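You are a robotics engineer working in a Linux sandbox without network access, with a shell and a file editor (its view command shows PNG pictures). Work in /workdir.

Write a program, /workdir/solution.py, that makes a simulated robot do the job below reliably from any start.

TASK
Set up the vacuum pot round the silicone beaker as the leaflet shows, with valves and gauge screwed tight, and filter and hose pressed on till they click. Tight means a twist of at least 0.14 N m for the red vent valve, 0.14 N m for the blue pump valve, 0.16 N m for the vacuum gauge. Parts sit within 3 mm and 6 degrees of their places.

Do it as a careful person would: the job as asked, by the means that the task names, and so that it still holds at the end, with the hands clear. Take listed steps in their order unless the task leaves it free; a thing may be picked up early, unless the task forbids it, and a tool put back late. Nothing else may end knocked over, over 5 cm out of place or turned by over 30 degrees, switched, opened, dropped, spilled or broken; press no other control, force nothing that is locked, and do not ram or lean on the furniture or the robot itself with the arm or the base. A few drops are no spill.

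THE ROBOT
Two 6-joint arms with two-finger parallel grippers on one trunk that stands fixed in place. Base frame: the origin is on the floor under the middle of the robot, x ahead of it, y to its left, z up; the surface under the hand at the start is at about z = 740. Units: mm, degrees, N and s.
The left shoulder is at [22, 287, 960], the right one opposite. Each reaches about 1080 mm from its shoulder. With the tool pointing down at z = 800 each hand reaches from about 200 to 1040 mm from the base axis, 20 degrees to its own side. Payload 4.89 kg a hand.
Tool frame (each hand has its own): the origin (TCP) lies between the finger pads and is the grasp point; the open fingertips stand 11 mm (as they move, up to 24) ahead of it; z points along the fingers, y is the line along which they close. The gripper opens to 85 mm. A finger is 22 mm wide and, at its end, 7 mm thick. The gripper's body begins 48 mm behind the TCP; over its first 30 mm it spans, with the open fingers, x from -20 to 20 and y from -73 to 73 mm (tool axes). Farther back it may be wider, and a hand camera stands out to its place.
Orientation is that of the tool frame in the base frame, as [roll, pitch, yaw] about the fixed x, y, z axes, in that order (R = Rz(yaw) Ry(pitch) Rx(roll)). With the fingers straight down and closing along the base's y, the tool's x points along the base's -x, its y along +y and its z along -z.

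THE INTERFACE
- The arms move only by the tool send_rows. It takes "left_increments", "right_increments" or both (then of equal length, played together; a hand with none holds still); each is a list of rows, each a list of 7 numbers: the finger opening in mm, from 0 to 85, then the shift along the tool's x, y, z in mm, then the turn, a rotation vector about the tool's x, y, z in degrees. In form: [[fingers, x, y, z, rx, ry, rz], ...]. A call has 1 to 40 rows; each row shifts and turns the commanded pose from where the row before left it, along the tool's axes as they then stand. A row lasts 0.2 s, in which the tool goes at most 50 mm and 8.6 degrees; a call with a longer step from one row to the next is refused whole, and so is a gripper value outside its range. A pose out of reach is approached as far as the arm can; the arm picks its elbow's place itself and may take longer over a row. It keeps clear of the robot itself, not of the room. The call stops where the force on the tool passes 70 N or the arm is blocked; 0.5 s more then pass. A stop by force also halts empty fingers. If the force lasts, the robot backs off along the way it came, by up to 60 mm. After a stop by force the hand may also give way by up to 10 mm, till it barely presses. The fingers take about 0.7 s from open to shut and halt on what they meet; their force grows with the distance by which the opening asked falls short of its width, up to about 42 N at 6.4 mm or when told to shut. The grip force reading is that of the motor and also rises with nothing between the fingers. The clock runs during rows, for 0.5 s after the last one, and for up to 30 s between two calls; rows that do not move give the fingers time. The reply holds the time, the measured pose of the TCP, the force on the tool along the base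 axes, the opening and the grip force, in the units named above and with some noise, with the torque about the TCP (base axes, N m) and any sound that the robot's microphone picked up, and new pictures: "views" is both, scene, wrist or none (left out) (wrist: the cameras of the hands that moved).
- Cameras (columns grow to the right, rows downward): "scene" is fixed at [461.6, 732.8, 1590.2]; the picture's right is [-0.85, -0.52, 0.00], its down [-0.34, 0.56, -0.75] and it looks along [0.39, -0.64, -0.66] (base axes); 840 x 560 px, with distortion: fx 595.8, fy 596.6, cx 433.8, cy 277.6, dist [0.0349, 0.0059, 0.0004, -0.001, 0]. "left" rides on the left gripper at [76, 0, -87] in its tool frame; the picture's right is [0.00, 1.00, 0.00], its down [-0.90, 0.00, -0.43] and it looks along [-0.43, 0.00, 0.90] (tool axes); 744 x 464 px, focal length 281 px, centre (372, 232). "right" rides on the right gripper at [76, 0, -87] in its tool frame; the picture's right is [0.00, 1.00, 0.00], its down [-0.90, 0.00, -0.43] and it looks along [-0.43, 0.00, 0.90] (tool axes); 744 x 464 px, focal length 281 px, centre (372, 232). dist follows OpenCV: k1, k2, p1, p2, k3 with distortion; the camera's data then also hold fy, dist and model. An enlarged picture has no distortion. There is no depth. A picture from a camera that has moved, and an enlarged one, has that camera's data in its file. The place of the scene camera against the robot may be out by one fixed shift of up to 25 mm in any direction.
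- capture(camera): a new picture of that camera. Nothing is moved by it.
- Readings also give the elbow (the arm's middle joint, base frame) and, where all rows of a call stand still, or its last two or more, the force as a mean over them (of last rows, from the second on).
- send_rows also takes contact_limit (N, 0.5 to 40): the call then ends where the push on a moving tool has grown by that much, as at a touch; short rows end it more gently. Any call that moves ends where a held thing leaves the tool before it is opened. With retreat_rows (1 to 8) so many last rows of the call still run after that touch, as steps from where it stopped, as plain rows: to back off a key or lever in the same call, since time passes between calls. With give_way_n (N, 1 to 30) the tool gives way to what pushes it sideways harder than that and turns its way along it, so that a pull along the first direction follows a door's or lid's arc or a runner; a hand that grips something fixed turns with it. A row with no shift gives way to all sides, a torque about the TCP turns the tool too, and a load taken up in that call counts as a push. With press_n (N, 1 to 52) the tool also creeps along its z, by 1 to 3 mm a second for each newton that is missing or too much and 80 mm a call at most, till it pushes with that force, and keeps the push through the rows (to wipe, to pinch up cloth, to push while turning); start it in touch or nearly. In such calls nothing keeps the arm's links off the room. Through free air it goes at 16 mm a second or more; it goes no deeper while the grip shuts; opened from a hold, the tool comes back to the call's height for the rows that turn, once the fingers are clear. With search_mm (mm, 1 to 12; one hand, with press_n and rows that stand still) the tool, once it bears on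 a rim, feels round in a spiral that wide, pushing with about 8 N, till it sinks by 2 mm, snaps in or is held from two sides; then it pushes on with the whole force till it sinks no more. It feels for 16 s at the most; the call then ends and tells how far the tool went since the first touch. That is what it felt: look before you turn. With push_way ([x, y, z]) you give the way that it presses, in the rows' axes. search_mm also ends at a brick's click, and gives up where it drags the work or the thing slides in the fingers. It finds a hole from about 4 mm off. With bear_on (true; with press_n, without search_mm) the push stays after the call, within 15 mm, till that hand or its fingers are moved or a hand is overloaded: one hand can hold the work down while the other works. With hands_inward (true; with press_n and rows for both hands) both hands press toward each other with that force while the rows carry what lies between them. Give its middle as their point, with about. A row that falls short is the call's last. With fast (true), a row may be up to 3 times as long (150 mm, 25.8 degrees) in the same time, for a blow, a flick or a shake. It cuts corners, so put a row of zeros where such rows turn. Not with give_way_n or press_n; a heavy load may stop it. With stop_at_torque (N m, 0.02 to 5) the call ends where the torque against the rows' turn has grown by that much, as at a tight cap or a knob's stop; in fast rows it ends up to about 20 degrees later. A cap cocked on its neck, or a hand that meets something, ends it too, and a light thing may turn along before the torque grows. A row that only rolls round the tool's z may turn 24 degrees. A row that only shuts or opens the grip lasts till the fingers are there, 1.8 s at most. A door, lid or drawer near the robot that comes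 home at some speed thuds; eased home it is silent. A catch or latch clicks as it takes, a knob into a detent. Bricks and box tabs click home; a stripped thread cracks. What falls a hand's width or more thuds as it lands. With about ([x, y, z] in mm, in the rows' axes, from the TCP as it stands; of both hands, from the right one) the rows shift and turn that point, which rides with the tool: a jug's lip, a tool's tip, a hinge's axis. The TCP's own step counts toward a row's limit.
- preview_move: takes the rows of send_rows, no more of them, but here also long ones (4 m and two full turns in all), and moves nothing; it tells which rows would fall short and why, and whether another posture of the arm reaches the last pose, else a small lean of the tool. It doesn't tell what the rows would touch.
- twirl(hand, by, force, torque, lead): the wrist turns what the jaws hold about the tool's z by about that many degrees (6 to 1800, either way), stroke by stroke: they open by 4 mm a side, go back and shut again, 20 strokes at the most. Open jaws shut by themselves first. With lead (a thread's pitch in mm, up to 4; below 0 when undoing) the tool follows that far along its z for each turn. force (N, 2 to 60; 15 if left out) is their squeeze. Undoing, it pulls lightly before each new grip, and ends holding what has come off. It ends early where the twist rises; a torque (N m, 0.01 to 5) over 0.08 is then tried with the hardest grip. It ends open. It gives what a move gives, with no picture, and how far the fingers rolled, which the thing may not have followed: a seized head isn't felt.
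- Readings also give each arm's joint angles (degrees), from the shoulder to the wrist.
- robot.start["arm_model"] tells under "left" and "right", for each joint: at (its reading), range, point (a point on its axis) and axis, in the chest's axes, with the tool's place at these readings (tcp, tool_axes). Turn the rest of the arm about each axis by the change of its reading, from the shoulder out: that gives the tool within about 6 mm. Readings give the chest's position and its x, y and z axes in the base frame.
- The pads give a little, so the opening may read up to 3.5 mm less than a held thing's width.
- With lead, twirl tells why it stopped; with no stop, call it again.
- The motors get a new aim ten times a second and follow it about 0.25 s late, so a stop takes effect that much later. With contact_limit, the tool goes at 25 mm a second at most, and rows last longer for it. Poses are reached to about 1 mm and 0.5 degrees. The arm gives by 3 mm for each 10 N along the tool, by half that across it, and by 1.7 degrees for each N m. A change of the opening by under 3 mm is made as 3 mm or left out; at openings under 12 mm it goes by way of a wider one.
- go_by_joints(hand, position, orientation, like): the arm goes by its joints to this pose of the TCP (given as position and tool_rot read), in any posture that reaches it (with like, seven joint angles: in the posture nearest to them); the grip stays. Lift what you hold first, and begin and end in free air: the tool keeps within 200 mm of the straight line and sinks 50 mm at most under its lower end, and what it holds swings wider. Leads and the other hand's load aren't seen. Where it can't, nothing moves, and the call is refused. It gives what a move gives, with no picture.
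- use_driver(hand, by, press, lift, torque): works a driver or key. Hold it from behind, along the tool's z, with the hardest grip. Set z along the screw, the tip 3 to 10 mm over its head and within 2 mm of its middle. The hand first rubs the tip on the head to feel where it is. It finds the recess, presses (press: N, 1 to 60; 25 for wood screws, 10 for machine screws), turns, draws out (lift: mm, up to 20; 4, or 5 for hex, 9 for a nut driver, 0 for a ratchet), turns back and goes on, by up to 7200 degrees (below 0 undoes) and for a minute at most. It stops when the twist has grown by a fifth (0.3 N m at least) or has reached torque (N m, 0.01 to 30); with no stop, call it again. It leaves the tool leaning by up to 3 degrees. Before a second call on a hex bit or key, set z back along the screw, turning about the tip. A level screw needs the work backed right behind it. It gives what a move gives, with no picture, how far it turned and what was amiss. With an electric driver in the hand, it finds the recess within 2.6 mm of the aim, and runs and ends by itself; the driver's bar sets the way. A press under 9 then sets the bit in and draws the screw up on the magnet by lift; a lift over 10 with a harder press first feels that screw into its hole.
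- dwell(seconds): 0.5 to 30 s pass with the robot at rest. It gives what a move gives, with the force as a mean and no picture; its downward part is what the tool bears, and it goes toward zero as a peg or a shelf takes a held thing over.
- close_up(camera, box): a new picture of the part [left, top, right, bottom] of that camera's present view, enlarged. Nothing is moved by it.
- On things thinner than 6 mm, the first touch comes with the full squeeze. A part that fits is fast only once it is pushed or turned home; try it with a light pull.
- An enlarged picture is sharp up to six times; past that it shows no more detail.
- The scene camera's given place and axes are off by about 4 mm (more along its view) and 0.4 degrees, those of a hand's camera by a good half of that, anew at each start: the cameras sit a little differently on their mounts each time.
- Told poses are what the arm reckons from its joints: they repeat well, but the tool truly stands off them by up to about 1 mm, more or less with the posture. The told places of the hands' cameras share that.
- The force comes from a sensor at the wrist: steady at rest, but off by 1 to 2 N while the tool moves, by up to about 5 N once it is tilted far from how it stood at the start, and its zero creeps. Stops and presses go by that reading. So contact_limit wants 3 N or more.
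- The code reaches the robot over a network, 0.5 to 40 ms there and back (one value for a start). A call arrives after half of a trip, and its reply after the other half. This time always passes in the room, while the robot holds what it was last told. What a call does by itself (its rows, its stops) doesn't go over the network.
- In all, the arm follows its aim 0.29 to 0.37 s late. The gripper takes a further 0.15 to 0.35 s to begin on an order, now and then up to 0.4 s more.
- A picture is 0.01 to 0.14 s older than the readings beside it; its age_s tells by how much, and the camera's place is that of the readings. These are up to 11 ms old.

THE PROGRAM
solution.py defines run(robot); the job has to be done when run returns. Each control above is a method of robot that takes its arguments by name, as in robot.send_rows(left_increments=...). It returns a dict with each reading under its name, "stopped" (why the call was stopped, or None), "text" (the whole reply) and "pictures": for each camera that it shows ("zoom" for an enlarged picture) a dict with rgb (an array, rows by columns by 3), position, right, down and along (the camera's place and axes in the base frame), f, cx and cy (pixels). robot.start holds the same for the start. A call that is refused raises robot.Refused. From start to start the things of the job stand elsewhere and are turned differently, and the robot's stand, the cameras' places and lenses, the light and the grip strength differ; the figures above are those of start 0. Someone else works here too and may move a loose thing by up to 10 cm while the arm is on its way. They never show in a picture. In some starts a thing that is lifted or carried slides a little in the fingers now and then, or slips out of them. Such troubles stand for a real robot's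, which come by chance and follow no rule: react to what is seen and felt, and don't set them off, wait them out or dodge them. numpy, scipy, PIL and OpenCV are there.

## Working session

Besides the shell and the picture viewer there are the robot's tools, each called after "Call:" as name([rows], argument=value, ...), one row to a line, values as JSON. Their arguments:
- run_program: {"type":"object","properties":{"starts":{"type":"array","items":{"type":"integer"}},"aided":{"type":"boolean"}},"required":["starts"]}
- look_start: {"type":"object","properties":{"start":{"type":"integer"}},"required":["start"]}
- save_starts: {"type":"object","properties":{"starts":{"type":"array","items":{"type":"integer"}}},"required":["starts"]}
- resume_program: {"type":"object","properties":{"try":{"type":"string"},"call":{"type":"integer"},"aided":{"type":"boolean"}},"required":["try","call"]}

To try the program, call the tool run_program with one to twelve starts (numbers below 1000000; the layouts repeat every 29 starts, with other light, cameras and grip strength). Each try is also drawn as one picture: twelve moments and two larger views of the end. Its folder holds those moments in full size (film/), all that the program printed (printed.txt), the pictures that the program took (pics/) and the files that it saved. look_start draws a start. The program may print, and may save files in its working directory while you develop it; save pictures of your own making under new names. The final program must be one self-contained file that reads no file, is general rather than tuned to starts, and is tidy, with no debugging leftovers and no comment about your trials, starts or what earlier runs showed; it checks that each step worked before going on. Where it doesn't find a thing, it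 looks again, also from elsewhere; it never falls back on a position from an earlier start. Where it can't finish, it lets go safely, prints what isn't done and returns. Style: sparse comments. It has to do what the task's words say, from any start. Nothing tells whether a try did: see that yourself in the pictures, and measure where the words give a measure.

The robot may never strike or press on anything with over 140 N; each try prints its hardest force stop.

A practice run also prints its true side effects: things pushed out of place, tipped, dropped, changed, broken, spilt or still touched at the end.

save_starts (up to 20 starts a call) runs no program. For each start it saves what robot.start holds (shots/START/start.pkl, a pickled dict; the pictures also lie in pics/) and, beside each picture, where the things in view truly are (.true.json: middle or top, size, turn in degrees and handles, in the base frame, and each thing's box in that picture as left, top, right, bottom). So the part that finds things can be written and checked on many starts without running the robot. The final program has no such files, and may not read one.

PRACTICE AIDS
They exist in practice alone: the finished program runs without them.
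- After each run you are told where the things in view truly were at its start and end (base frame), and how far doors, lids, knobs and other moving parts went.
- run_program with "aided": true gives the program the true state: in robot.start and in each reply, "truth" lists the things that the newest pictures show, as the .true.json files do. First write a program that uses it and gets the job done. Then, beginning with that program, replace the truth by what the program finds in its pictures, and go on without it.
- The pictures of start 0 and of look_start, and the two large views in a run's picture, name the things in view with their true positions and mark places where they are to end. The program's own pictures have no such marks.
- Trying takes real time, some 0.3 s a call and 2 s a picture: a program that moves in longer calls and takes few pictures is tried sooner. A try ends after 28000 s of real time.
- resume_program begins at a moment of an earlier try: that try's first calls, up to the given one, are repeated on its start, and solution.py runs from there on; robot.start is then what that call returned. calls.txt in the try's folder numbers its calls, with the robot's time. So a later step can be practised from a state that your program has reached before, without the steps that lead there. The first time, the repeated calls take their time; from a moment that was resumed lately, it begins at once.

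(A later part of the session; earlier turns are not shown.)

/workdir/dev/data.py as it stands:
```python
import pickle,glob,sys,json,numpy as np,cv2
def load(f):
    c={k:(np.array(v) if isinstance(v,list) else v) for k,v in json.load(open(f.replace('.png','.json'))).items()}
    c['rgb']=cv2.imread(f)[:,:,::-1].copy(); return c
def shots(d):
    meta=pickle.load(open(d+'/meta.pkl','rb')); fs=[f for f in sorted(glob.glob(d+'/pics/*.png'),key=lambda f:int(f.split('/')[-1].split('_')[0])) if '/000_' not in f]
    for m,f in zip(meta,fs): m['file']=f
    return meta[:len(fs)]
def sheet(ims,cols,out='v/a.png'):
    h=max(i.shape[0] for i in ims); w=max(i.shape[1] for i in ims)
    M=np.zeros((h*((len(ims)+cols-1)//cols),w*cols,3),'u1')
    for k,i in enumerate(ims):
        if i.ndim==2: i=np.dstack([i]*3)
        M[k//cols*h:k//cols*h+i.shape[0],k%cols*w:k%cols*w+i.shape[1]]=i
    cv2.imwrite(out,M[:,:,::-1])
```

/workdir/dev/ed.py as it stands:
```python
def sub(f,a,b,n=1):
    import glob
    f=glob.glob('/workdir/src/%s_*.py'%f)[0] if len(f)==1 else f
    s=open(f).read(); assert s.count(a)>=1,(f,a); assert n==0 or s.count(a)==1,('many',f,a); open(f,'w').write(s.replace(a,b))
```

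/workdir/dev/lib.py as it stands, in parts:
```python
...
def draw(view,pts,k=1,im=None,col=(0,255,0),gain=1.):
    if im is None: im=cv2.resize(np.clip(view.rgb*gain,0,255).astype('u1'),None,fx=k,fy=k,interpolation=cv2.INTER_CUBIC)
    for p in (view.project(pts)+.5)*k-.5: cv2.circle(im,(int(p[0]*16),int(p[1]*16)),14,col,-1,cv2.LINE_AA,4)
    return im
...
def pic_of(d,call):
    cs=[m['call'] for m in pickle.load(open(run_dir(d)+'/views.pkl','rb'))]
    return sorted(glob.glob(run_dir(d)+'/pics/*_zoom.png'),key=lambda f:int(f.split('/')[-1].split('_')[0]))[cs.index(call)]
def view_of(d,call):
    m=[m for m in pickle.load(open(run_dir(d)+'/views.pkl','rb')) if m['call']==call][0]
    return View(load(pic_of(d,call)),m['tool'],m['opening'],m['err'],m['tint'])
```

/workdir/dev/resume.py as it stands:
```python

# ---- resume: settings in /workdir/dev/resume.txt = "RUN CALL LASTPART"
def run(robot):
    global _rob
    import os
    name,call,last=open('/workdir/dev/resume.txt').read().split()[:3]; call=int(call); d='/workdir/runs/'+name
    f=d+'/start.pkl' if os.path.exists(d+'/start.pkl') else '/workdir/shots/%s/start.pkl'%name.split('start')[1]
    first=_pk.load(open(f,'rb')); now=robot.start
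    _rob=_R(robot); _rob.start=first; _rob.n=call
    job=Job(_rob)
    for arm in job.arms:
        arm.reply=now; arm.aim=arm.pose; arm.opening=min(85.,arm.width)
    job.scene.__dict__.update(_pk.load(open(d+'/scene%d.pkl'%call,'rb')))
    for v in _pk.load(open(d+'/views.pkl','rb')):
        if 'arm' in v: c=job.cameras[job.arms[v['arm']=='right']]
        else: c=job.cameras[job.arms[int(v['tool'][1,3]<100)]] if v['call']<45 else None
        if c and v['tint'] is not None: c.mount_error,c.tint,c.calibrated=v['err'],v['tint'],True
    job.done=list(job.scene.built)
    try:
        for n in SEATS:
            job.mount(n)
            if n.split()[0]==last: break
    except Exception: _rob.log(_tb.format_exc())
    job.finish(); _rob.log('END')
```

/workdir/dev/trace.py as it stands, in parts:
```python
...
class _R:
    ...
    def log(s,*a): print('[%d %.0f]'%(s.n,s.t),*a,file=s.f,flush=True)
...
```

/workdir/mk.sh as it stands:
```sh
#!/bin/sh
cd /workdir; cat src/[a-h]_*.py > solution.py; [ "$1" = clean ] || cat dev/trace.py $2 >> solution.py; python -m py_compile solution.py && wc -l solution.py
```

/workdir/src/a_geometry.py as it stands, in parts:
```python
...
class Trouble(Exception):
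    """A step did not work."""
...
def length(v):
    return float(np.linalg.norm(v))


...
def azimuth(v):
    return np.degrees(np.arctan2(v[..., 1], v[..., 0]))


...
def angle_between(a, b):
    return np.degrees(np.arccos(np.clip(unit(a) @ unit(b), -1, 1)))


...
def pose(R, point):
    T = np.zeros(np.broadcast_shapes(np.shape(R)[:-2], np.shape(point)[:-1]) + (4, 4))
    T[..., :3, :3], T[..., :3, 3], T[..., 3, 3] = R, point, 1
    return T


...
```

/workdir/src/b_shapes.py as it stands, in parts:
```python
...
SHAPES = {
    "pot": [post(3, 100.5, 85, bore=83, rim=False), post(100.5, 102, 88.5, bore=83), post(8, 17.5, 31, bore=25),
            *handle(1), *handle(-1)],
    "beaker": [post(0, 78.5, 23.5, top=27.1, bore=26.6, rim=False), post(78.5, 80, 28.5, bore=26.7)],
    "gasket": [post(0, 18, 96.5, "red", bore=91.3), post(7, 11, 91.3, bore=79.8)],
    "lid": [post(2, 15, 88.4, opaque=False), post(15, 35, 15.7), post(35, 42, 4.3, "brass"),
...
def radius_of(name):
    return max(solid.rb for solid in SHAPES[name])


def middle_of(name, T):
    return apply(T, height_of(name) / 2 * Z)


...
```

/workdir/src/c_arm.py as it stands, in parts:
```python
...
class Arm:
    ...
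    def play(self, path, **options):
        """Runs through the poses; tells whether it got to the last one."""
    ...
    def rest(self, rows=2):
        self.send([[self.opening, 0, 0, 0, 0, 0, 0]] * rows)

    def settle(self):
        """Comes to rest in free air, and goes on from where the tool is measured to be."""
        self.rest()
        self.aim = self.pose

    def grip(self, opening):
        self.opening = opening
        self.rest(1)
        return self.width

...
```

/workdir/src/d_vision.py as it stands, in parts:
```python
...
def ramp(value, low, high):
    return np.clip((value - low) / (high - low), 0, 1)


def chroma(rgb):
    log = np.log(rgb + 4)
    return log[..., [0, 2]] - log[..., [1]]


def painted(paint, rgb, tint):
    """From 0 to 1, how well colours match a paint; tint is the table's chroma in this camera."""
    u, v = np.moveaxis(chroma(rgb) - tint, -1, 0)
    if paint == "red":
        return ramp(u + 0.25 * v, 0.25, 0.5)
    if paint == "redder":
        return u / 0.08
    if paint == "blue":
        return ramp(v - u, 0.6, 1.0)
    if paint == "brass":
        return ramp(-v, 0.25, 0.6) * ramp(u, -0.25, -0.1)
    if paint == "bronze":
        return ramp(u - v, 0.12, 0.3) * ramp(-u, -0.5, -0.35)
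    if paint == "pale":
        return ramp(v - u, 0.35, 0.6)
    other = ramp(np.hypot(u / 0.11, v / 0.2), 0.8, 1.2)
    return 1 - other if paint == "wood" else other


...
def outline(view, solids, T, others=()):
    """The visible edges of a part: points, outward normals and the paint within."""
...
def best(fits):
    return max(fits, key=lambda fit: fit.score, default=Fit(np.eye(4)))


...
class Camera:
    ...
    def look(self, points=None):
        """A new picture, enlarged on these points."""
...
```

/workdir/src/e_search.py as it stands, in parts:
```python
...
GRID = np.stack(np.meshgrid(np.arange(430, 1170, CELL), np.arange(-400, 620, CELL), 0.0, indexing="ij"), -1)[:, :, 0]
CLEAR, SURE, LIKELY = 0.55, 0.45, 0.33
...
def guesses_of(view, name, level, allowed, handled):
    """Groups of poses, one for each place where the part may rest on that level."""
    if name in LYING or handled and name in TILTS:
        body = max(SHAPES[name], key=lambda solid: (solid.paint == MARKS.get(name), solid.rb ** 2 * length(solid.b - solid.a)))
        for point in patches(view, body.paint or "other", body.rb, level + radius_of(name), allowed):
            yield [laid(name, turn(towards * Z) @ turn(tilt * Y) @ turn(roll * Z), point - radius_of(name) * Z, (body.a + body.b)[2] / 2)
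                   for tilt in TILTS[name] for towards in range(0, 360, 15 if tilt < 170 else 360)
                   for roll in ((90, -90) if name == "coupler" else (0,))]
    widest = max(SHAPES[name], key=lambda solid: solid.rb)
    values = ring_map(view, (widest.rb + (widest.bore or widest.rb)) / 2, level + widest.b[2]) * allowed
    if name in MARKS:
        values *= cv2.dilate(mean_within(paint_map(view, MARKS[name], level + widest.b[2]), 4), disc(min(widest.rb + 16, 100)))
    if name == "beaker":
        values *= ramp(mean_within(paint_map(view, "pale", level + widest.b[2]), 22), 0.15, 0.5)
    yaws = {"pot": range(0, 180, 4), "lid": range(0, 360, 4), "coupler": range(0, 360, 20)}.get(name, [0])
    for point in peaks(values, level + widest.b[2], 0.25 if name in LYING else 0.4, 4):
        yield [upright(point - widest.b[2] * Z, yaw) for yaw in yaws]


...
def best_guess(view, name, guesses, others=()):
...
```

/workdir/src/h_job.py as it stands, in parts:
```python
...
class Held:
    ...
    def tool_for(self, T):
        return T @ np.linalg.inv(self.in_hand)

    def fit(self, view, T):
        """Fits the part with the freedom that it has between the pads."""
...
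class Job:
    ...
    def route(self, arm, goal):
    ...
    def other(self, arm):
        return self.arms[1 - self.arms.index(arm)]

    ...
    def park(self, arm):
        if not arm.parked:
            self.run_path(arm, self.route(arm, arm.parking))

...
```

View /workdir/v/a.png

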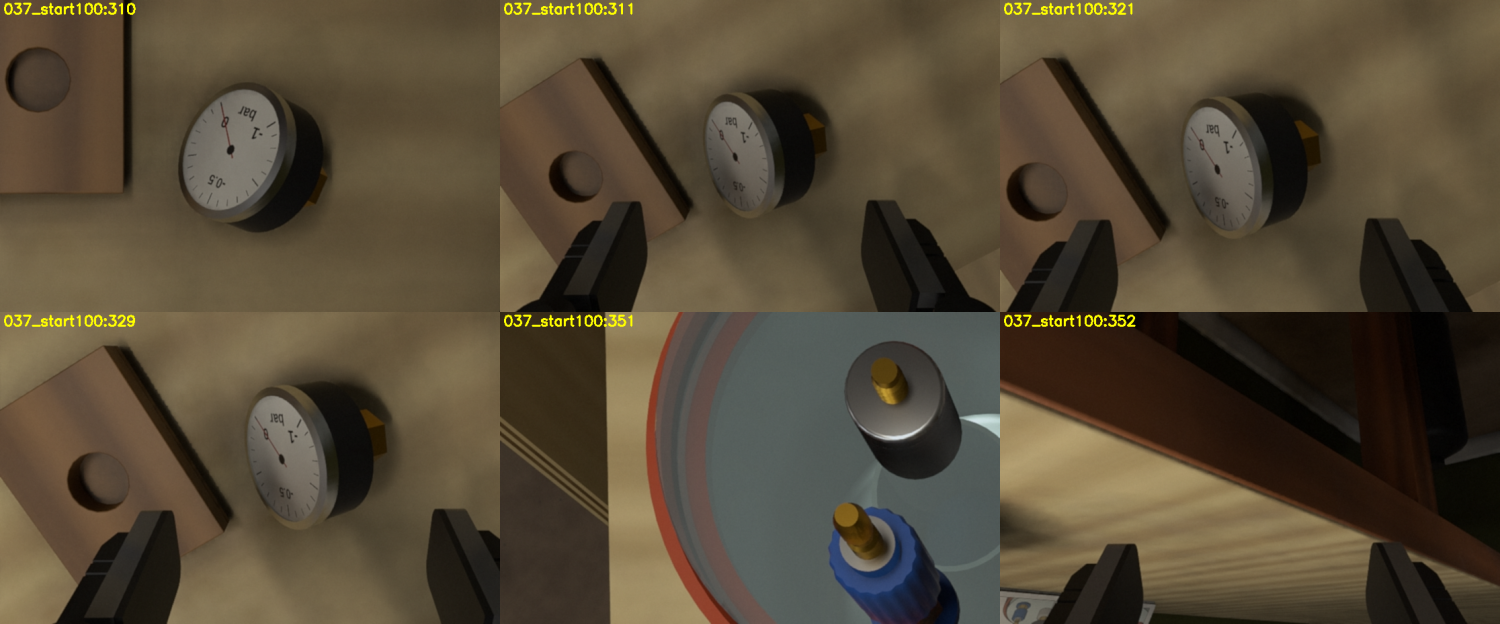

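```bash
cd /workdir && ls runs/037_start100/pics/*_zoom.png | wc -l; python - <<'EOF'
import sys; sys.path.insert(0,'dev')
from ed import sub
sub('dev/lib.py',"[cs.index(call)]","[cs.index(call)-len(cs)]")
sub('e','body.paint or "other"','body.paint or "pale"')
sub('d','''    other = ramp(np.hypot(u / 0.11, v / 0.2), 0.8, 1.2)
    return 1 - other if paint == "wood" else other
''','''    return ramp(-np.hypot(u / 0.11, v / 0.2), -1.2, -0.8)
''')
EOF
cat > dev/t_tip.py <<'EOF'
from lib import *
d=sys.argv[1]; name=sys.argv[2]; P=np.array(sys.argv[3].split(','),float); ims=[]
for call in map(int,sys.argv[4:]):
    v=view_of(d,call); t=time.time(); res=[]
    for g in guesses_of(v,name,878,np.ones(GRID.shape[:2],bool),True):
        c=np.mean([middle_of(name,T) for T in g],0); 
        f=best_guess(v,name,g) ; res.append(f)
        print(call,len(g),c,'%.2f'%f.score,middle_of(name,f.pose),'tilt %.0f az %.0f'%(angle_between(f.pose[:3,2],Z),azimuth(f.pose[:3,2])),'NEAR' if length(c[:2]-P)<30 else '')
    f=best(res); print('%.0f s'%(time.time()-t))
    ims.append(draw(v,outline(v,SHAPES[name],f.pose)[0],1,gain=1.5))
sheet(ims,2)
EOF
rm -f v/a.png; python dev/t_tip.py 037_start100 gauge 885,-151 311 329
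```

```text
65
311 49 [1090.  -152.   899.4] 0.28 [1098.84 -153.08  897.39] tilt 55 az 164 
311 1 [ 884.  -146.   897.5] 0.44 [ 883.22 -146.24  897.53] tilt 0 az 0 NEAR
311 1 [ 864.  -142.   897.5] 0.43 [ 866.29 -141.32  897.42] tilt 0 az 0 NEAR
1 s
329 49 [690.   48.  899.4] 0.46 [682.4   54.63 901.55] tilt 90 az -11 
329 49 [1080.  -144.   899.4] 0.32 [1084.9  -142.43  897.33] tilt 55 az 176 
329 49 [1064.   -48.   899.4] 0.37 [1065.91  -46.6   897.31] tilt 55 az -156 
329 1 [688.  134.  897.5] 0.61 [687.9  132.94 896.98] tilt 0 az 0 
329 1 [1034.   152.   897.5] 0.47 [1035.18  149.52  897.41] tilt 0 az 0 
329 1 [678.   64.  897.5] 0.41 [677.14  60.59 897.41] tilt 0 az 0 
2 s
```

View /workdir/v/a.png

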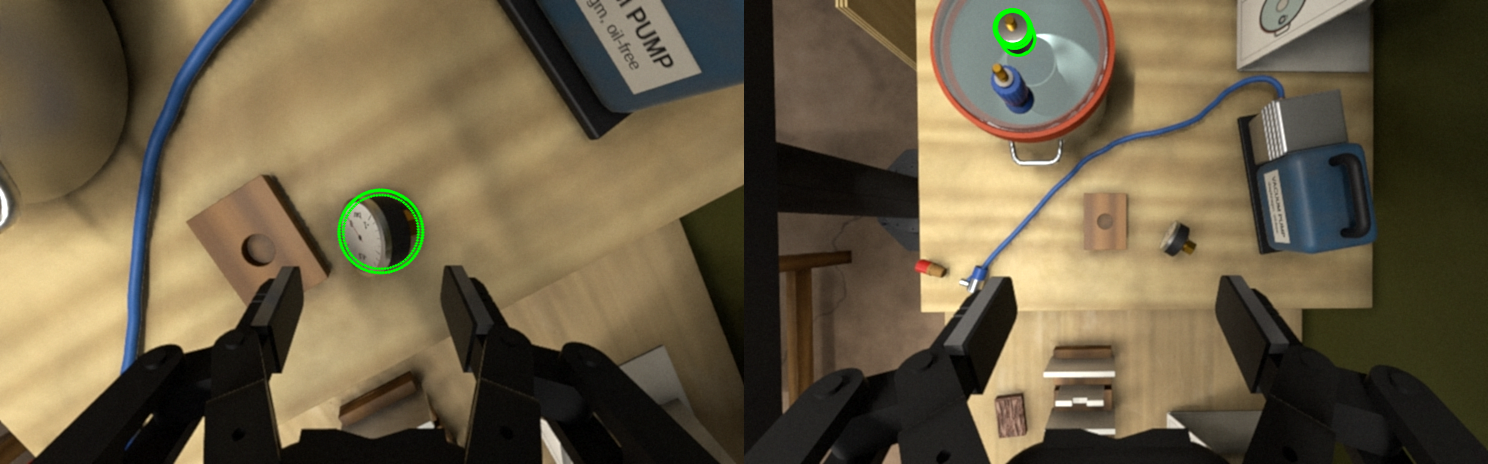

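```bash
cd /workdir && cat > dev/t_x.py <<'EOF'
from lib import *
v=view_of('037_start100',311); print(v.tint)
for n,p in dict(face=(360,245),face2=(372,222),case=(400,235),block=(240,215),wood=(480,200),shadow=(425,205)).items():
    c=v.rgb[p[1]-2:p[1]+3,p[0]-2:p[0]+3].mean((0,1)); print(n,c,chroma(c)-v.tint)
ims=[]
for call in (311,329):
    v=view_of('037_start100',call)
    for m in (painted('pale',v.rgb,v.tint),1-painted('wood',v.rgb,v.tint)): ims.append(np.repeat(np.uint8(255*m)[...,None],3,2))
sheet([cv2.resize(i,None,fx=.7,fy=.7) for i in ims],2)
EOF
rm -f v/a.png; python dev/t_x.py
```

```text
[ 0.11 -0.27]
face [100.68  94.4   85.  ] [-0.05  0.17]
face2 [120.64 115.92 106.4 ] [-0.08  0.19]
case [11.24 10.36  8.64] [-0.05  0.14]
block [100.44  78.    57.96] [ 0.13 -0.01]
wood [101.6   86.    60.48] [ 0.05 -0.07]
shadow [100.    86.68  61.64] [ 0.02 -0.05]
```

View /workdir/v/a.png

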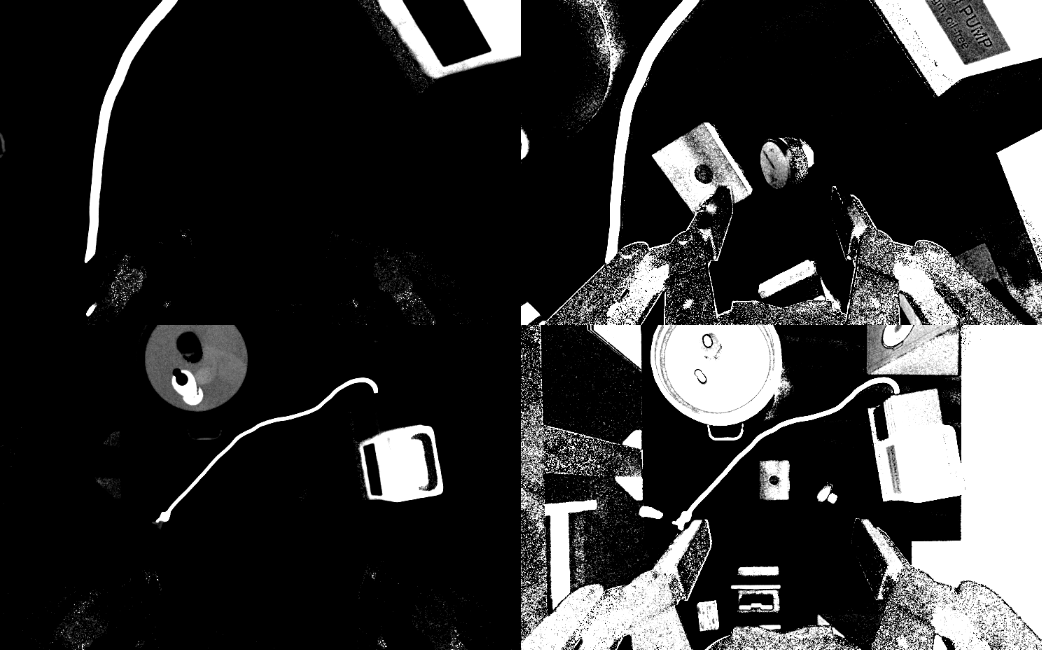

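```bash
cd /workdir && python - <<'EOF'
import sys; sys.path.insert(0,'dev')
from ed import sub
sub('e','body.paint or "pale"','body.paint or "grey"')
sub('d','''    if paint == "pale":
''','''    if paint == "grey":
        return ramp(v - u, 0.08, 0.22)
    if paint == "pale":
''')
EOF
rm -f v/a.png; python dev/t_tip.py 037_start100 gauge 885,-151 311 329 | grep "NEAR\| s$"
```

```text
311 49 [ 878.  -148.   899.4] 0.58 [ 884.72 -150.08  897.15] tilt 55 az 156 NEAR
311 1 [ 884.  -146.   897.5] 0.44 [ 883.22 -146.24  897.53] tilt 0 az 0 NEAR
311 1 [ 864.  -142.   897.5] 0.43 [ 866.29 -141.32  897.42] tilt 0 az 0 NEAR
4 s
329 49 [ 902.  -144.   899.4] 0.55 [ 910.35 -147.44  901.24] tilt 90 az 151 NEAR
6 s
```

```bash
cd /workdir && python - <<'EOF'
import sys; sys.path.insert(0,'dev')
from ed import sub
sub('f','''                found = best([found, best_guess(camera.look(around), name, guesses, others)])
                if found.score >= CLEAR:
                    break
        return found
''','''                fit = best_guess(camera.look(around), name, guesses, others)
                if level == self.table or radius_of(name) > 80 or self.has_room(name, fit.pose):
                    found = best([found, fit])
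                if found.score >= CLEAR:
                    break
        return found

    def has_room(self, name, T):
        spheres = self.spheres([name])
        return (np.linalg.norm(spheres[:, :3] - middle_of(name, T), axis=1) - spheres[:, 3]).min() > 1.5
''')
EOF
./mk.sh x dev/resume.py
```

```text
1926 solution.py
```

Call:
resume_program(try="036_start100", call=307, aided=true)

```text
start 100: the program ran to its end; ended at 798 s after 79 calls; force stops 0; side effects: none; picture: runs/038_start100/film.png
truly, at the start (base frame, mm): vacuum pot middle [724.0, 61.0, 929.0], turned -89.0 degrees; silicone beaker middle [630.0, -121.0, 918.0], turned -165.0 degrees; rubber gasket middle [876.0, 363.0, 887.0], turned -83.0 degrees; acrylic lid middle [649.0, 302.0, 899.0], turned 87.0 degrees; red vent valve middle [724.0, -183.0, 891.0], turned -43.0 degrees; blue pump valve middle [568.0, 148.0, 891.0], turned 22.0 degrees; vacuum gauge middle [923.0, -190.0, 897.0], turned 137.0 degrees; air filter middle [559.0, -186.0, 887.0], turned -20.0 degrees; blue hose coupler middle [618.0, -199.0, 888.0], turned -21.0 degrees
truly, at the end (base frame, mm): vacuum pot middle [724.0, 61.0, 929.0], turned -89.0 degrees; silicone beaker middle [725.0, 60.0, 926.0], turned -166.0 degrees; rubber gasket middle [724.0, 62.0, 982.0], turned -85.0 degrees; acrylic lid middle [723.0, 62.0, 1005.0], turned -90.0 degrees; red vent valve middle [723.0, 122.0, 1029.0], turned -95.0 degrees; blue pump valve middle [723.0, 2.0, 1029.0], turned 83.0 degrees; vacuum gauge middle [723.0, 62.0, 1038.0], turned 115.0 degrees; air filter middle [559.0, -186.0, 887.0], turned -20.0 degrees; blue hose coupler middle [618.0, -199.0, 888.0], turned -21.0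 degrees
gauge: the gauge has moved
```

```bash
cd /workdir && cat > dev/drop.py <<'EOF'

# ---- forced drops
_dropped=set(); _carry=Job.carry; _rng=[None]
def _drop(s,T):
    h=s.held
    if h.name in DROP and h.name not in _dropped:
        _rng[0]=_rng[0] or np.random.default_rng(int(_rob.start['pictures']['left']['rgb'].sum()))
        _dropped.add(h.name); s.park(s.other(h.arm)); path=s.route(h.arm,h.tool_for(T)); k=int(len(path)*_rng[0].uniform(.1,1))
        h.arm.play(path[:k+1]); _rob.log('DROP',h.name,k,len(path),h.pose[:3,3]); h.arm.grip(min(85,h.hold.width+14)); h.arm.rest(3); h.arm.grip(0); h.arm.settle()
        raise Trouble('dropped')
    _carry(s,T)
Job.carry=_drop
_mount=Job.mount
def _m(s,name):
    _mount(s,name)
    if name==DROP[-1]: raise Trouble('test over')
Job.mount=_m
EOF
(cat dev/drop.py; echo "DROP=['beaker','gasket','lid']") > dev/drop1.py; ./mk.sh x dev/drop1.py
```

```text
1920 solution.py
```

Call:
run_program(starts=[102,103,104,105,106,107], aided=true)

```text
start 102: the program ran to its end; ended at 354 s after 210 calls; force stops 0; side effects: none; picture: runs/039_start102/film.png
truly, at the start (base frame, mm): vacuum pot middle [745.0, 75.0, 929.0], turned -93.0 degrees; silicone beaker middle [692.0, -157.0, 918.0], turned -142.0 degrees; rubber gasket middle [890.0, 320.0, 887.0], turned -90.0 degrees; acrylic lid middle [656.0, 339.0, 899.0], turned -37.0 degrees; red vent valve middle [606.0, 158.0, 891.0], turned 6.0 degrees; blue pump valve middle [607.0, 29.0, 891.0], turned 74.0 degrees; vacuum gauge middle [894.0, -180.0, 897.0], turned 115.0 degrees; air filter middle [581.0, -156.0, 887.0], turned -95.0 degrees; blue hose coupler middle [959.0, -44.0, 887.0], turned -40.0 degrees; gauge block middle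 [805.0, -120.0, 885.0], turned -90.0 degrees
truly, at the end (base frame, mm): vacuum pot middle [745.0, 75.0, 929.0], turned -93.0 degrees; silicone beaker middle [746.0, 75.0, 926.0], turned 126.0 degrees; rubber gasket middle [744.0, 75.0, 982.0], turned -90.0 degrees; acrylic lid middle [744.0, 75.0, 1005.0], turned -94.0 degrees; red vent valve middle [606.0, 158.0, 891.0], turned 6.0 degrees; blue pump valve middle [607.0, 29.0, 891.0], turned 74.0 degrees; vacuum gauge middle [894.0, -180.0, 897.0], turned 115.0 degrees; air filter middle [581.0, -156.0, 887.0], turned -95.0 degrees; blue hose coupler middle [959.0, -44.0, 887.0], turned -31.0 degrees
beaker: dropped
beaker: the beaker now lies where it is easier to take
gasket: dropped
lid: dropped
Stopped, as test over. Not done: red valve, blue valve, gauge, filter, coupler.

start 103: the program ran to its end; ended at 276 s after 165 calls; force stops 0; side effects: none; picture: runs/039_start103/film.png
truly, at the start (base frame, mm): vacuum pot middle [718.0, 181.0, 929.0], turned -93.0 degrees; silicone beaker middle [639.0, 9.0, 918.0], turned 10.0 degrees; rubber gasket middle [936.0, 389.0, 887.0], turned -89.0 degrees; acrylic lid middle [715.0, 424.0, 899.0], turned 98.0 degrees; red vent valve middle [713.0, 4.0, 891.0], turned 80.0 degrees; blue pump valve middle [758.0, -71.0, 891.0], turned -128.0 degrees; vacuum gauge middle [863.0, 81.0, 897.0], turned -139.0 degrees; air filter middle [758.0, -152.0, 887.0], turned 124.0 degrees; blue hose coupler middle [690.0, -137.0, 887.0], turned 102.0 degrees
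truly, at the end (base frame, mm): vacuum pot middle [718.0, 181.0, 929.0], turned -93.0 degrees; silicone beaker middle [717.0, 180.0, 926.0], turned 17.0 degrees; rubber gasket middle [719.0, 180.0, 982.0], turned -89.0 degrees; acrylic lid middle [715.0, 425.0, 899.0], turned -16.0 degrees; red vent valve middle [713.0, 4.0, 891.0], turned 80.0 degrees; blue pump valve middle [758.0, -71.0, 891.0], turned -128.0 degrees; vacuum gauge middle [863.0, 81.0, 897.0], turned -139.0 degrees; air filter middle [758.0, -152.0, 887.0], turned 124.0 degrees; blue hose coupler middle [690.0, -137.0, 887.0], turned 102.0 degrees
beaker: dropped
gasket: dropped
lid: dropped
lid: no way to take the lid
lid: no way to take the lid
lid: no way to take the lid
lid: no way to take the lid
lid: no way to take the lid
lid: no way to take the lid
Stopped, as no way to take the lid. Not done: lid, red valve, blue valve, gauge, filter, coupler.

start 104: the program ran to its end; ended at 352 s after 277 calls; force stops 0; side effects: none; picture: runs/039_start104/film.png
truly, at the start (base frame, mm): vacuum pot middle [736.0, 67.0, 929.0], turned -95.0 degrees; silicone beaker middle [598.0, -140.0, 918.0], turned -132.0 degrees; rubber gasket middle [889.0, 336.0, 887.0], turned -90.0 degrees; acrylic lid middle [648.0, 367.0, 899.0], turned -154.0 degrees; red vent valve middle [797.0, -236.0, 891.0], turned -59.0 degrees; blue pump valve middle [599.0, 120.0, 891.0], turned -143.0 degrees; vacuum gauge middle [881.0, -204.0, 897.0], turned -104.0 degrees; air filter middle [680.0, -121.0, 887.0], turned -45.0 degrees; blue hose coupler middle [873.0, -79.0, 888.0], turned 9.0 degrees; gauge block middle [805.0, -120.0, 885.0], turned -89.0 degrees
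truly, at the end (base frame, mm): vacuum pot middle [736.0, 67.0, 929.0], turned -95.0 degrees; silicone beaker middle [736.0, 68.0, 926.0], turned -131.0 degrees; rubber gasket middle [749.0, 133.0, 958.0], turned -89.0 degrees; acrylic lid middle [648.0, 367.0, 899.0], turned -154.0 degrees; red vent valve middle [797.0, -236.0, 891.0], turned -59.0 degrees; blue pump valve middle [599.0, 120.0, 891.0], turned -143.0 degrees; vacuum gauge middle [881.0, -204.0, 897.0], turned -104.0 degrees; air filter middle [680.0, -121.0, 887.0], turned -45.0 degrees; blue hose coupler middle [873.0, -79.0, 888.0], turned 9.0 degrees
beaker: dropped
gasket: dropped
gasket: the gasket wasn't found
gasket: the gasket wasn't found
gasket: the gasket wasn't found
Stopped, as the gasket wasn't found. Not done: gasket, lid, red valve, blue valve, gauge, filter, coupler.

start 105: the program ran to its end; ended at 114 s after 89 calls; force stops 0; side effects: none; picture: runs/039_start105/film.png
truly, at the start (base frame, mm): vacuum pot middle [737.0, 23.0, 929.0], turned -97.0 degrees; silicone beaker middle [804.0, -270.0, 918.0], turned -75.0 degrees; rubber gasket middle [890.0, 270.0, 887.0], turned -90.0 degrees; acrylic lid middle [645.0, 313.0, 899.0], turned 36.0 degrees; red vent valve middle [605.0, 92.0, 891.0], turned -88.0 degrees; blue pump valve middle [574.0, -265.0, 891.0], turned 176.0 degrees; vacuum gauge middle [711.0, -165.0, 897.0], turned -87.0 degrees; air filter middle [653.0, -219.0, 887.0], turned 115.0 degrees; blue hose coupler middle [582.0, -86.0, 888.0], turned -20.0 degrees; gauge block middle [805.0, -170.0, 885.0], turned -90.0 degrees; blue vacuum hose middle [842.0, -46.0, 890.0]
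truly, at the end (base frame, mm): vacuum pot middle [737.0, 23.0, 929.0], turned -97.0 degrees; silicone beaker middle [711.0, -225.0, 904.0], turned -68.0 degrees; rubber gasket middle [890.0, 270.0, 887.0], turned -90.0 degrees; acrylic lid middle [645.0, 313.0, 899.0], turned 36.0 degrees; red vent valve middle [605.0, 92.0, 891.0], turned -88.0 degrees; blue pump valve middle [574.0, -265.0, 891.0], turned 176.0 degrees; vacuum gauge middle [706.0, -163.0, 897.0], turned -92.0 degrees; air filter middle [614.0, -231.0, 887.0], turned 18.0 degrees; blue hose coupler middle [582.0, -86.0, 888.0], turned -20.0 degrees
beaker: dropped
beaker: no way to take the beaker
beaker: no way to take the beaker
beaker: no way to take the beaker
beaker: no way to take the beaker
beaker: no way to take the beaker
beaker: no way to take the beaker
Stopped, as no way to take the beaker. Not done: beaker, gasket, lid, red valve, blue valve, gauge, filter, coupler.

start 106: the program ran to its end; ended at 109 s after 87 calls; force stops 0; side effects: none; picture: runs/039_start106/film.png
truly, at the start (base frame, mm): vacuum pot middle [705.0, 84.0, 929.0], turned -93.0 degrees; silicone beaker middle [649.0, -98.0, 918.0], turned -41.0 degrees; rubber gasket middle [890.0, 320.0, 887.0], turned -90.0 degrees; acrylic lid middle [652.0, 403.0, 899.0], turned -35.0 degrees; red vent valve middle [795.0, -210.0, 891.0], turned 105.0 degrees; blue pump valve middle [739.0, -130.0, 891.0], turned 97.0 degrees; vacuum gauge middle [594.0, -200.0, 897.0], turned 124.0 degrees; air filter middle [666.0, -193.0, 887.0], turned 7.0 degrees; blue hose coupler middle [909.0, -175.0, 886.0], turned -61.0 degrees
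truly, at the end (base frame, mm): vacuum pot middle [705.0, 84.0, 929.0], turned -93.0 degrees; silicone beaker middle [662.0, -56.0, 918.0], turned -49.0 degrees; rubber gasket middle [890.0, 320.0, 887.0], turned -90.0 degrees; acrylic lid middle [652.0, 403.0, 899.0], turned -35.0 degrees; red vent valve middle [795.0, -210.0, 891.0], turned 105.0 degrees; blue pump valve middle [739.0, -130.0, 891.0], turned 97.0 degrees; vacuum gauge middle [594.0, -200.0, 897.0], turned 124.0 degrees; air filter middle [666.0, -193.0, 887.0], turned 7.0 degrees; blue hose coupler middle [909.0, -175.0, 886.0], turned -61.0 degrees
beaker: dropped
beaker: no way to take the beaker
beaker: no way to take the beaker
beaker: no way to take the beaker
beaker: no way to take the beaker
beaker: no way to take the beaker
beaker: no way to take the beaker
Stopped, as no way to take the beaker. Not done: beaker, gasket, lid, red valve, blue valve, gauge, filter, coupler.

start 107: the program ran to its end; ended at 171 s after 148 calls; force stops 0; side effects: none; picture: runs/039_start107/film.png
truly, at the start (base frame, mm): vacuum pot middle [783.0, 33.0, 929.0], turned -87.0 degrees; silicone beaker middle [630.0, 100.0, 918.0], turned 32.0 degrees; rubber gasket middle [936.0, 279.0, 887.0], turned -92.0 degrees; acrylic lid middle [683.0, 295.0, 899.0], turned 171.0 degrees; red vent valve middle [777.0, -177.0, 891.0], turned -137.0 degrees; blue pump valve middle [688.0, -210.0, 891.0], turned 73.0 degrees; vacuum gauge middle [862.0, -222.0, 897.0], turned 98.0 degrees; air filter middle [931.0, -215.0, 887.0], turned 3.0 degrees; blue hose coupler middle [714.0, -143.0, 887.0], turned 135.0 degrees
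truly, at the end (base frame, mm): vacuum pot middle [783.0, 33.0, 929.0], turned -87.0 degrees; silicone beaker middle [799.0, 17.0, 926.0], turned 49.0 degrees; rubber gasket middle [936.0, 279.0, 887.0], turned -92.0 degrees; acrylic lid middle [683.0, 295.0, 899.0], turned 171.0 degrees; red vent valve middle [777.0, -177.0, 891.0], turned -137.0 degrees; blue pump valve middle [688.0, -210.0, 891.0], turned 73.0 degrees; vacuum gauge middle [862.0, -222.0, 897.0], turned 98.0 degrees; air filter middle [931.0, -215.0, 887.0], turned 3.0 degrees; blue hose coupler middle [714.0, -143.0, 887.0], turned 135.0 degrees
beaker: dropped
beaker: no way to take the beaker
beaker: no way to take the beaker
beaker: no way to take the beaker
beaker: no way to take the beaker
beaker: no way to take the beaker
beaker: no way to take the beaker
Stopped, as no way to take the beaker. Not done: beaker, gasket, lid, red valve, blue valve, gauge, filter, coupler.
```

```bash
cd /workdir && ls && wc -l src/* && cat mk.sh && cat src/a_geometry.py src/b_shapes.py
```

```text
__pycache__
dev
mk.sh
pics
runs
shots
solution.py
src
start0
v
  148 src/a_geometry.py
  132 src/b_shapes.py
  211 src/c_arm.py
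  260 src/d_vision.py
  140 src/e_search.py
  124 src/f_scene.py
  255 src/g_plan.py
  549 src/h_job.py
 1819 total
#!/bin/sh
cd /workdir; cat src/[a-h]_*.py > solution.py; [ "$1" = clean ] || cat dev/trace.py $2 >> solution.py; python -m py_compile solution.py && wc -l solution.py
"""Sets up the vacuum pot: beaker, gasket, lid, valves, gauge, filter and hose.

Units are mm, degrees, N and N m. Poses are 4 x 4 matrices in the base frame. A part's own
frame has its origin in the middle of its foot and its z along its axis.
"""
from dataclasses import dataclass, replace
from itertools import product

import cv2
import numpy as np
from scipy.spatial.transform import Rotation

X, Y, Z = np.eye(3)
NO_SPHERES = np.zeros((0, 4))


class Trouble(Exception):
    """A step did not work."""
    weight = 2


class Moved(Trouble):
    """A thing has been found away from where it was."""
    weight = 1


class Lost(Trouble):
    """A thing doesn't show anywhere."""
    weight = 5


# ---------------------------------------------------------------- geometry

def unit(v):
    return v / np.linalg.norm(v, axis=-1, keepdims=True)


def length(v):
    return float(np.linalg.norm(v))


def heading(angle):
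    a = np.radians(angle)
    return np.stack([np.cos(a), np.sin(a), 0 * a], -1)


def azimuth(v):
    return np.degrees(np.arctan2(v[..., 1], v[..., 0]))


def wrap(angle):
    return (angle + 180) % 360 - 180


def angle_between(a, b):
    return np.degrees(np.arccos(np.clip(unit(a) @ unit(b), -1, 1)))


def turn(vector):
    return Rotation.from_rotvec(vector, degrees=True).as_matrix()


def turn_vector(R):
    return Rotation.from_matrix(R).as_rotvec(degrees=True)


def pose(R, point):
    T = np.zeros(np.broadcast_shapes(np.shape(R)[:-2], np.shape(point)[:-1]) + (4, 4))
    T[..., :3, :3], T[..., :3, 3], T[..., 3, 3] = R, point, 1
    return T


def upright(point, yaw=0.0):
    return pose(turn(np.multiply.outer(yaw, Z)), point)


def shifted(T, by):
    return pose(T[..., :3, :3], T[..., :3, 3] + by)


def backed(T, distance):
    return shifted(T, -distance * T[..., :3, 2])


def about(point, vector):
    R = turn(vector)
    return pose(R, point - R @ point)


def apply(T, points):
    return points @ T[:3, :3].T + T[:3, 3]


def leaning(towards, lean, camera_high=True):
    """Tool orientation with the wrist leaning towards an azimuth."""
    out, sin, cos = heading(towards), np.sin(np.radians(lean)), np.cos(np.radians(lean))
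    z = -out * sin - Z * cos
    x = (Z * sin - out * cos) * (1 if camera_high else -1)
    return np.c_[x, np.cross(z, x), z]


def between(A, B, step, swing, laps=0):
    """Poses from A to B; the turn about the vertical is made as such, so level things stay level."""
    qz, qw = Rotation.from_matrix(B[:3, :3] @ A[:3, :3].T).as_quat()[2:]
    yaw = wrap(2 * np.degrees(np.arctan2(qz, qw))) + 360 * laps
    rest = turn_vector(A[:3, :3].T @ turn(-yaw * Z) @ B[:3, :3])
    way = B[:3, 3] - A[:3, 3]
    rate = np.hypot(yaw, length(rest)) + abs(rest @ A[2, :3])
    count = int(np.ceil(max(1, length(way) / step, rate / swing)))
    t = np.arange(1, count + 1)[:, None] / count
    return pose(turn(t * yaw * Z) @ A[:3, :3] @ turn(t * rest), A[:3, 3] + t * way)


# ---------------------------------------------------------------- the hand's shape

def fingertip(opening):
    """How far the fingertips stand ahead of the TCP."""
    return np.sqrt(57.15 ** 2 - (opening / 2 - 6) ** 2) - 32.83


def hand_boxes(opening):
    """Low and high corners in the tool frame, for the half of the hand with y > 0."""
    gap, tip = opening / 2, fingertip(opening)
    return np.array([
        [[-11, gap, tip - 38], [11, gap + 7, tip]],
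        [[-11, gap, tip - 45], [11, gap + 14, tip - 7]],
        [[-15, gap, tip - 60], [15, gap + 31, tip - 44]],
        [[-19, 0, -58], [19, min(gap + 42, 78), min(tip - 58, -44)]],
        [[-21, 0, -100], [21, 75, -55]],
        [[-38, 0, -150], [38, 42, -100]],
        [[66, 0, -122], [100, 15, -89]],
        [[38, 0, -134], [75, 8, -108]],
        [[-58, 0, -128], [-32, 15, -88]]])


def corners(boxes):
    return np.stack([boxes[..., choice, [0, 1, 2]] for choice in product((0, 1), repeat=3)], -2)


def box_distance(points, low, high):
    out = np.maximum(low - points, points - high)
    return np.linalg.norm(np.maximum(out, 0), axis=-1) + np.minimum(out.max(-1), 0)


def segment_distance(points, a, b):
    d, v = (b - a)[:, None], points - a[:, None]
    t = np.clip((v * d).sum(-1) / (d * d).sum(-1), 0, 1)
    return np.linalg.norm(v - t[..., None] * d, axis=-1)


# ---------------------------------------------------------------- the parts' shapes

@dataclass
class Solid:
    """A cone's frustum from a to b, perhaps with a bore; paint names its colour, if it has a plain one."""
    a: np.ndarray
    b: np.ndarray
    ra: float
    rb: float
    paint: str = ""
    bore: float = 0.0
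    rim: bool = True
    opaque: bool = True

    def circle(self, end, radius, count):
        axis = unit(self.b - self.a)
        first = unit(np.cross(axis, Y if abs(axis[1]) < 0.9 else X))
        return end + radius * heading(np.arange(count) * 360 / count)[:, :2] @ [first, np.cross(axis, first)]

    def hull_points(self):
        return np.vstack([self.circle(self.a, self.ra, 64), self.circle(self.b, self.rb, 64)])

    def spheres(self):
        outer, span = max(self.ra, self.rb), length(self.b - self.a)
        size = min(outer, max(span / 2, 3), 0.25 * outer + 1.5, 5 if self.bore else 10)
        found = []
        for t in np.linspace(min(size / span, 0.5), max(1 - size / span, 0.5), int(np.ceil(span / (1.5 * size)))):
            radius = self.ra + t * (self.rb - self.ra) - size
            for r in np.arange(radius, self.bore - 0.01, -2.5 * size) if radius > self.bore else [max(radius, 0)]:
                found.append(self.circle(self.a + t * (self.b - self.a), r, int(4 * r / size) + 1))
        points = np.vstack(found)
        return np.c_[points, np.full(len(points), size)]


def post(low, high, radius, paint="", top=None, at=0 * Z, **more):
    return Solid(at + low * Z, at + high * Z, radius, top or radius, paint, **more)


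def handle(side):
    bends = np.array([[83, -27, 72], [108, -26, 72], [114, -19, 72], [114, 19, 72], [108, 26, 72], [83, 27, 72]])
    return [Solid(a, b, 3.3, 3.3) for a, b in zip(bends * [side, 1, 1], bends[1:] * [side, 1, 1])]


def port(paint, at):
    return [post(15, 18.1, 14.9, paint, at=at), post(18.1, 25, 4.3, "brass", at=at)]


def valve(paint):
    return [post(0, 11.2, 9.9, "brass"), post(13.4, 35.2, 13.45, paint), post(35.2, 39.5, 8),
            post(39.5, 51.6, 4.5, "brass"), post(51.6, 54, 4.5, "brass", top=2.6)]


PORTS = {"red": -60 * X, "blue": 60 * X}
SHAPES = {
    "pot": [post(3, 100.5, 85, bore=83, rim=False), post(100.5, 102, 88.5, bore=83), post(8, 17.5, 31, bore=25),
            *handle(1), *handle(-1)],
    "beaker": [post(0, 78.5, 23.5, top=27.1, bore=26.6, rim=False), post(78.5, 80, 28.5, bore=26.7)],
    "gasket": [post(0, 18, 96.5, "red", bore=91.3), post(7, 11, 91.3, bore=79.8)],
    "lid": [post(2, 15, 88.4, opaque=False), post(15, 35, 15.7), post(35, 42, 4.3, "brass"),
            *port("red", PORTS["red"]), *port("blue", PORTS["blue"])],
    "red valve": valve("red"),
    "blue valve": valve("blue"),
    "gauge": [post(0, 11, 9.9, "brass"), post(18.8, 34, 23.2), post(34, 39, 23.5, bore=21.1)],
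    "filter": [post(0, 16.3, 9.25, "red"), post(16.3, 20.2, 9.5, "bronze"), post(20.2, 36, 8.65, "bronze", top=7.35)],
    "coupler": [post(0, 15.7, 9.25, "blue"), post(15.7, 35.3, 9.3),
                Solid(np.array([9.3, 0, 27.5]), np.array([20, 0, 27.5]), 4.7, 4.7),
                Solid(np.array([20, 0, 27.5]), np.array([26, 0, 27.5]), 3.7, 3.7, "blue")],
}
GASKET_UNDER_LID = [post(0, 18, 96.5, "redder")]
# For each part in the leaflet's order: what it goes on, and where in that part's frame.
SEATS = {
    "beaker": ("pot", 8 * Z),
    "gasket": ("pot", 95 * Z),
    "lid": ("gasket", 11 * Z),
    "red valve": ("lid", PORTS["red"] + 17.6 * Z),
    "blue valve": ("lid", PORTS["blue"] + 17.6 * Z),
    "gauge": ("lid", 35 * Z),
    "filter": ("red valve", 39.7 * Z),
    "coupler": ("blue valve", 39.7 * Z),
}
LYING = ("red valve", "blue valve", "filter", "coupler")
# The angles of its axis from the vertical at which a part can come to rest when it doesn't stand.
TILTS = {"beaker": [86.4], "gauge": [54.7, 90, 178], **dict.fromkeys(LYING, [90])}
SPHERES = {name: np.vstack([solid.spheres() for solid in solids]) for name, solids in SHAPES.items()}


def spheres_of(name, T):
    return np.c_[apply(T, SPHERES[name][:, :3]), SPHERES[name][:, 3]]


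def height_of(name):
    return max(solid.b[2] for solid in SHAPES[name])


def radius_of(name):
    return max(solid.rb for solid in SHAPES[name])


def middle_of(name, T):
    return apply(T, height_of(name) / 2 * Z)


def points_round(name, T, margin):
    """The corners of a box round the part."""
    centres, radii = np.split(spheres_of(name, T), [3], 1)
    return corners(np.array([(centres - radii).min(0) - margin, (centres + radii).max(0) + margin]))


def distance_between(name, A, B):
    marks = np.array([0 * Z, height_of(name) * Z, 30 * X if name in ("pot", "lid", "coupler") else 0 * X])
    return np.linalg.norm(apply(A, marks) - apply(B, marks), axis=1).max()


def foot_height(name, R):
    """How high the part's origin is over the top that it rests on."""
    return -min((solid.hull_points() @ R[2]).min() for solid in SHAPES[name])


def laid(name, R, spot, mark):
    """The part resting in that orientation, with a mark on its axis over the spot."""
    return pose(R, spot - mark * R[:, 2] * [1, 1, 0] + foot_height(name, R) * Z)


def stands(T):
    return T[2, 2] > 0.7


def resting(T):
    """The level frame at a part's foot; its x runs along the part if that lies."""
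    return upright(T[:3, 3], azimuth(T[:3, 0 if stands(T) else 2]))
```

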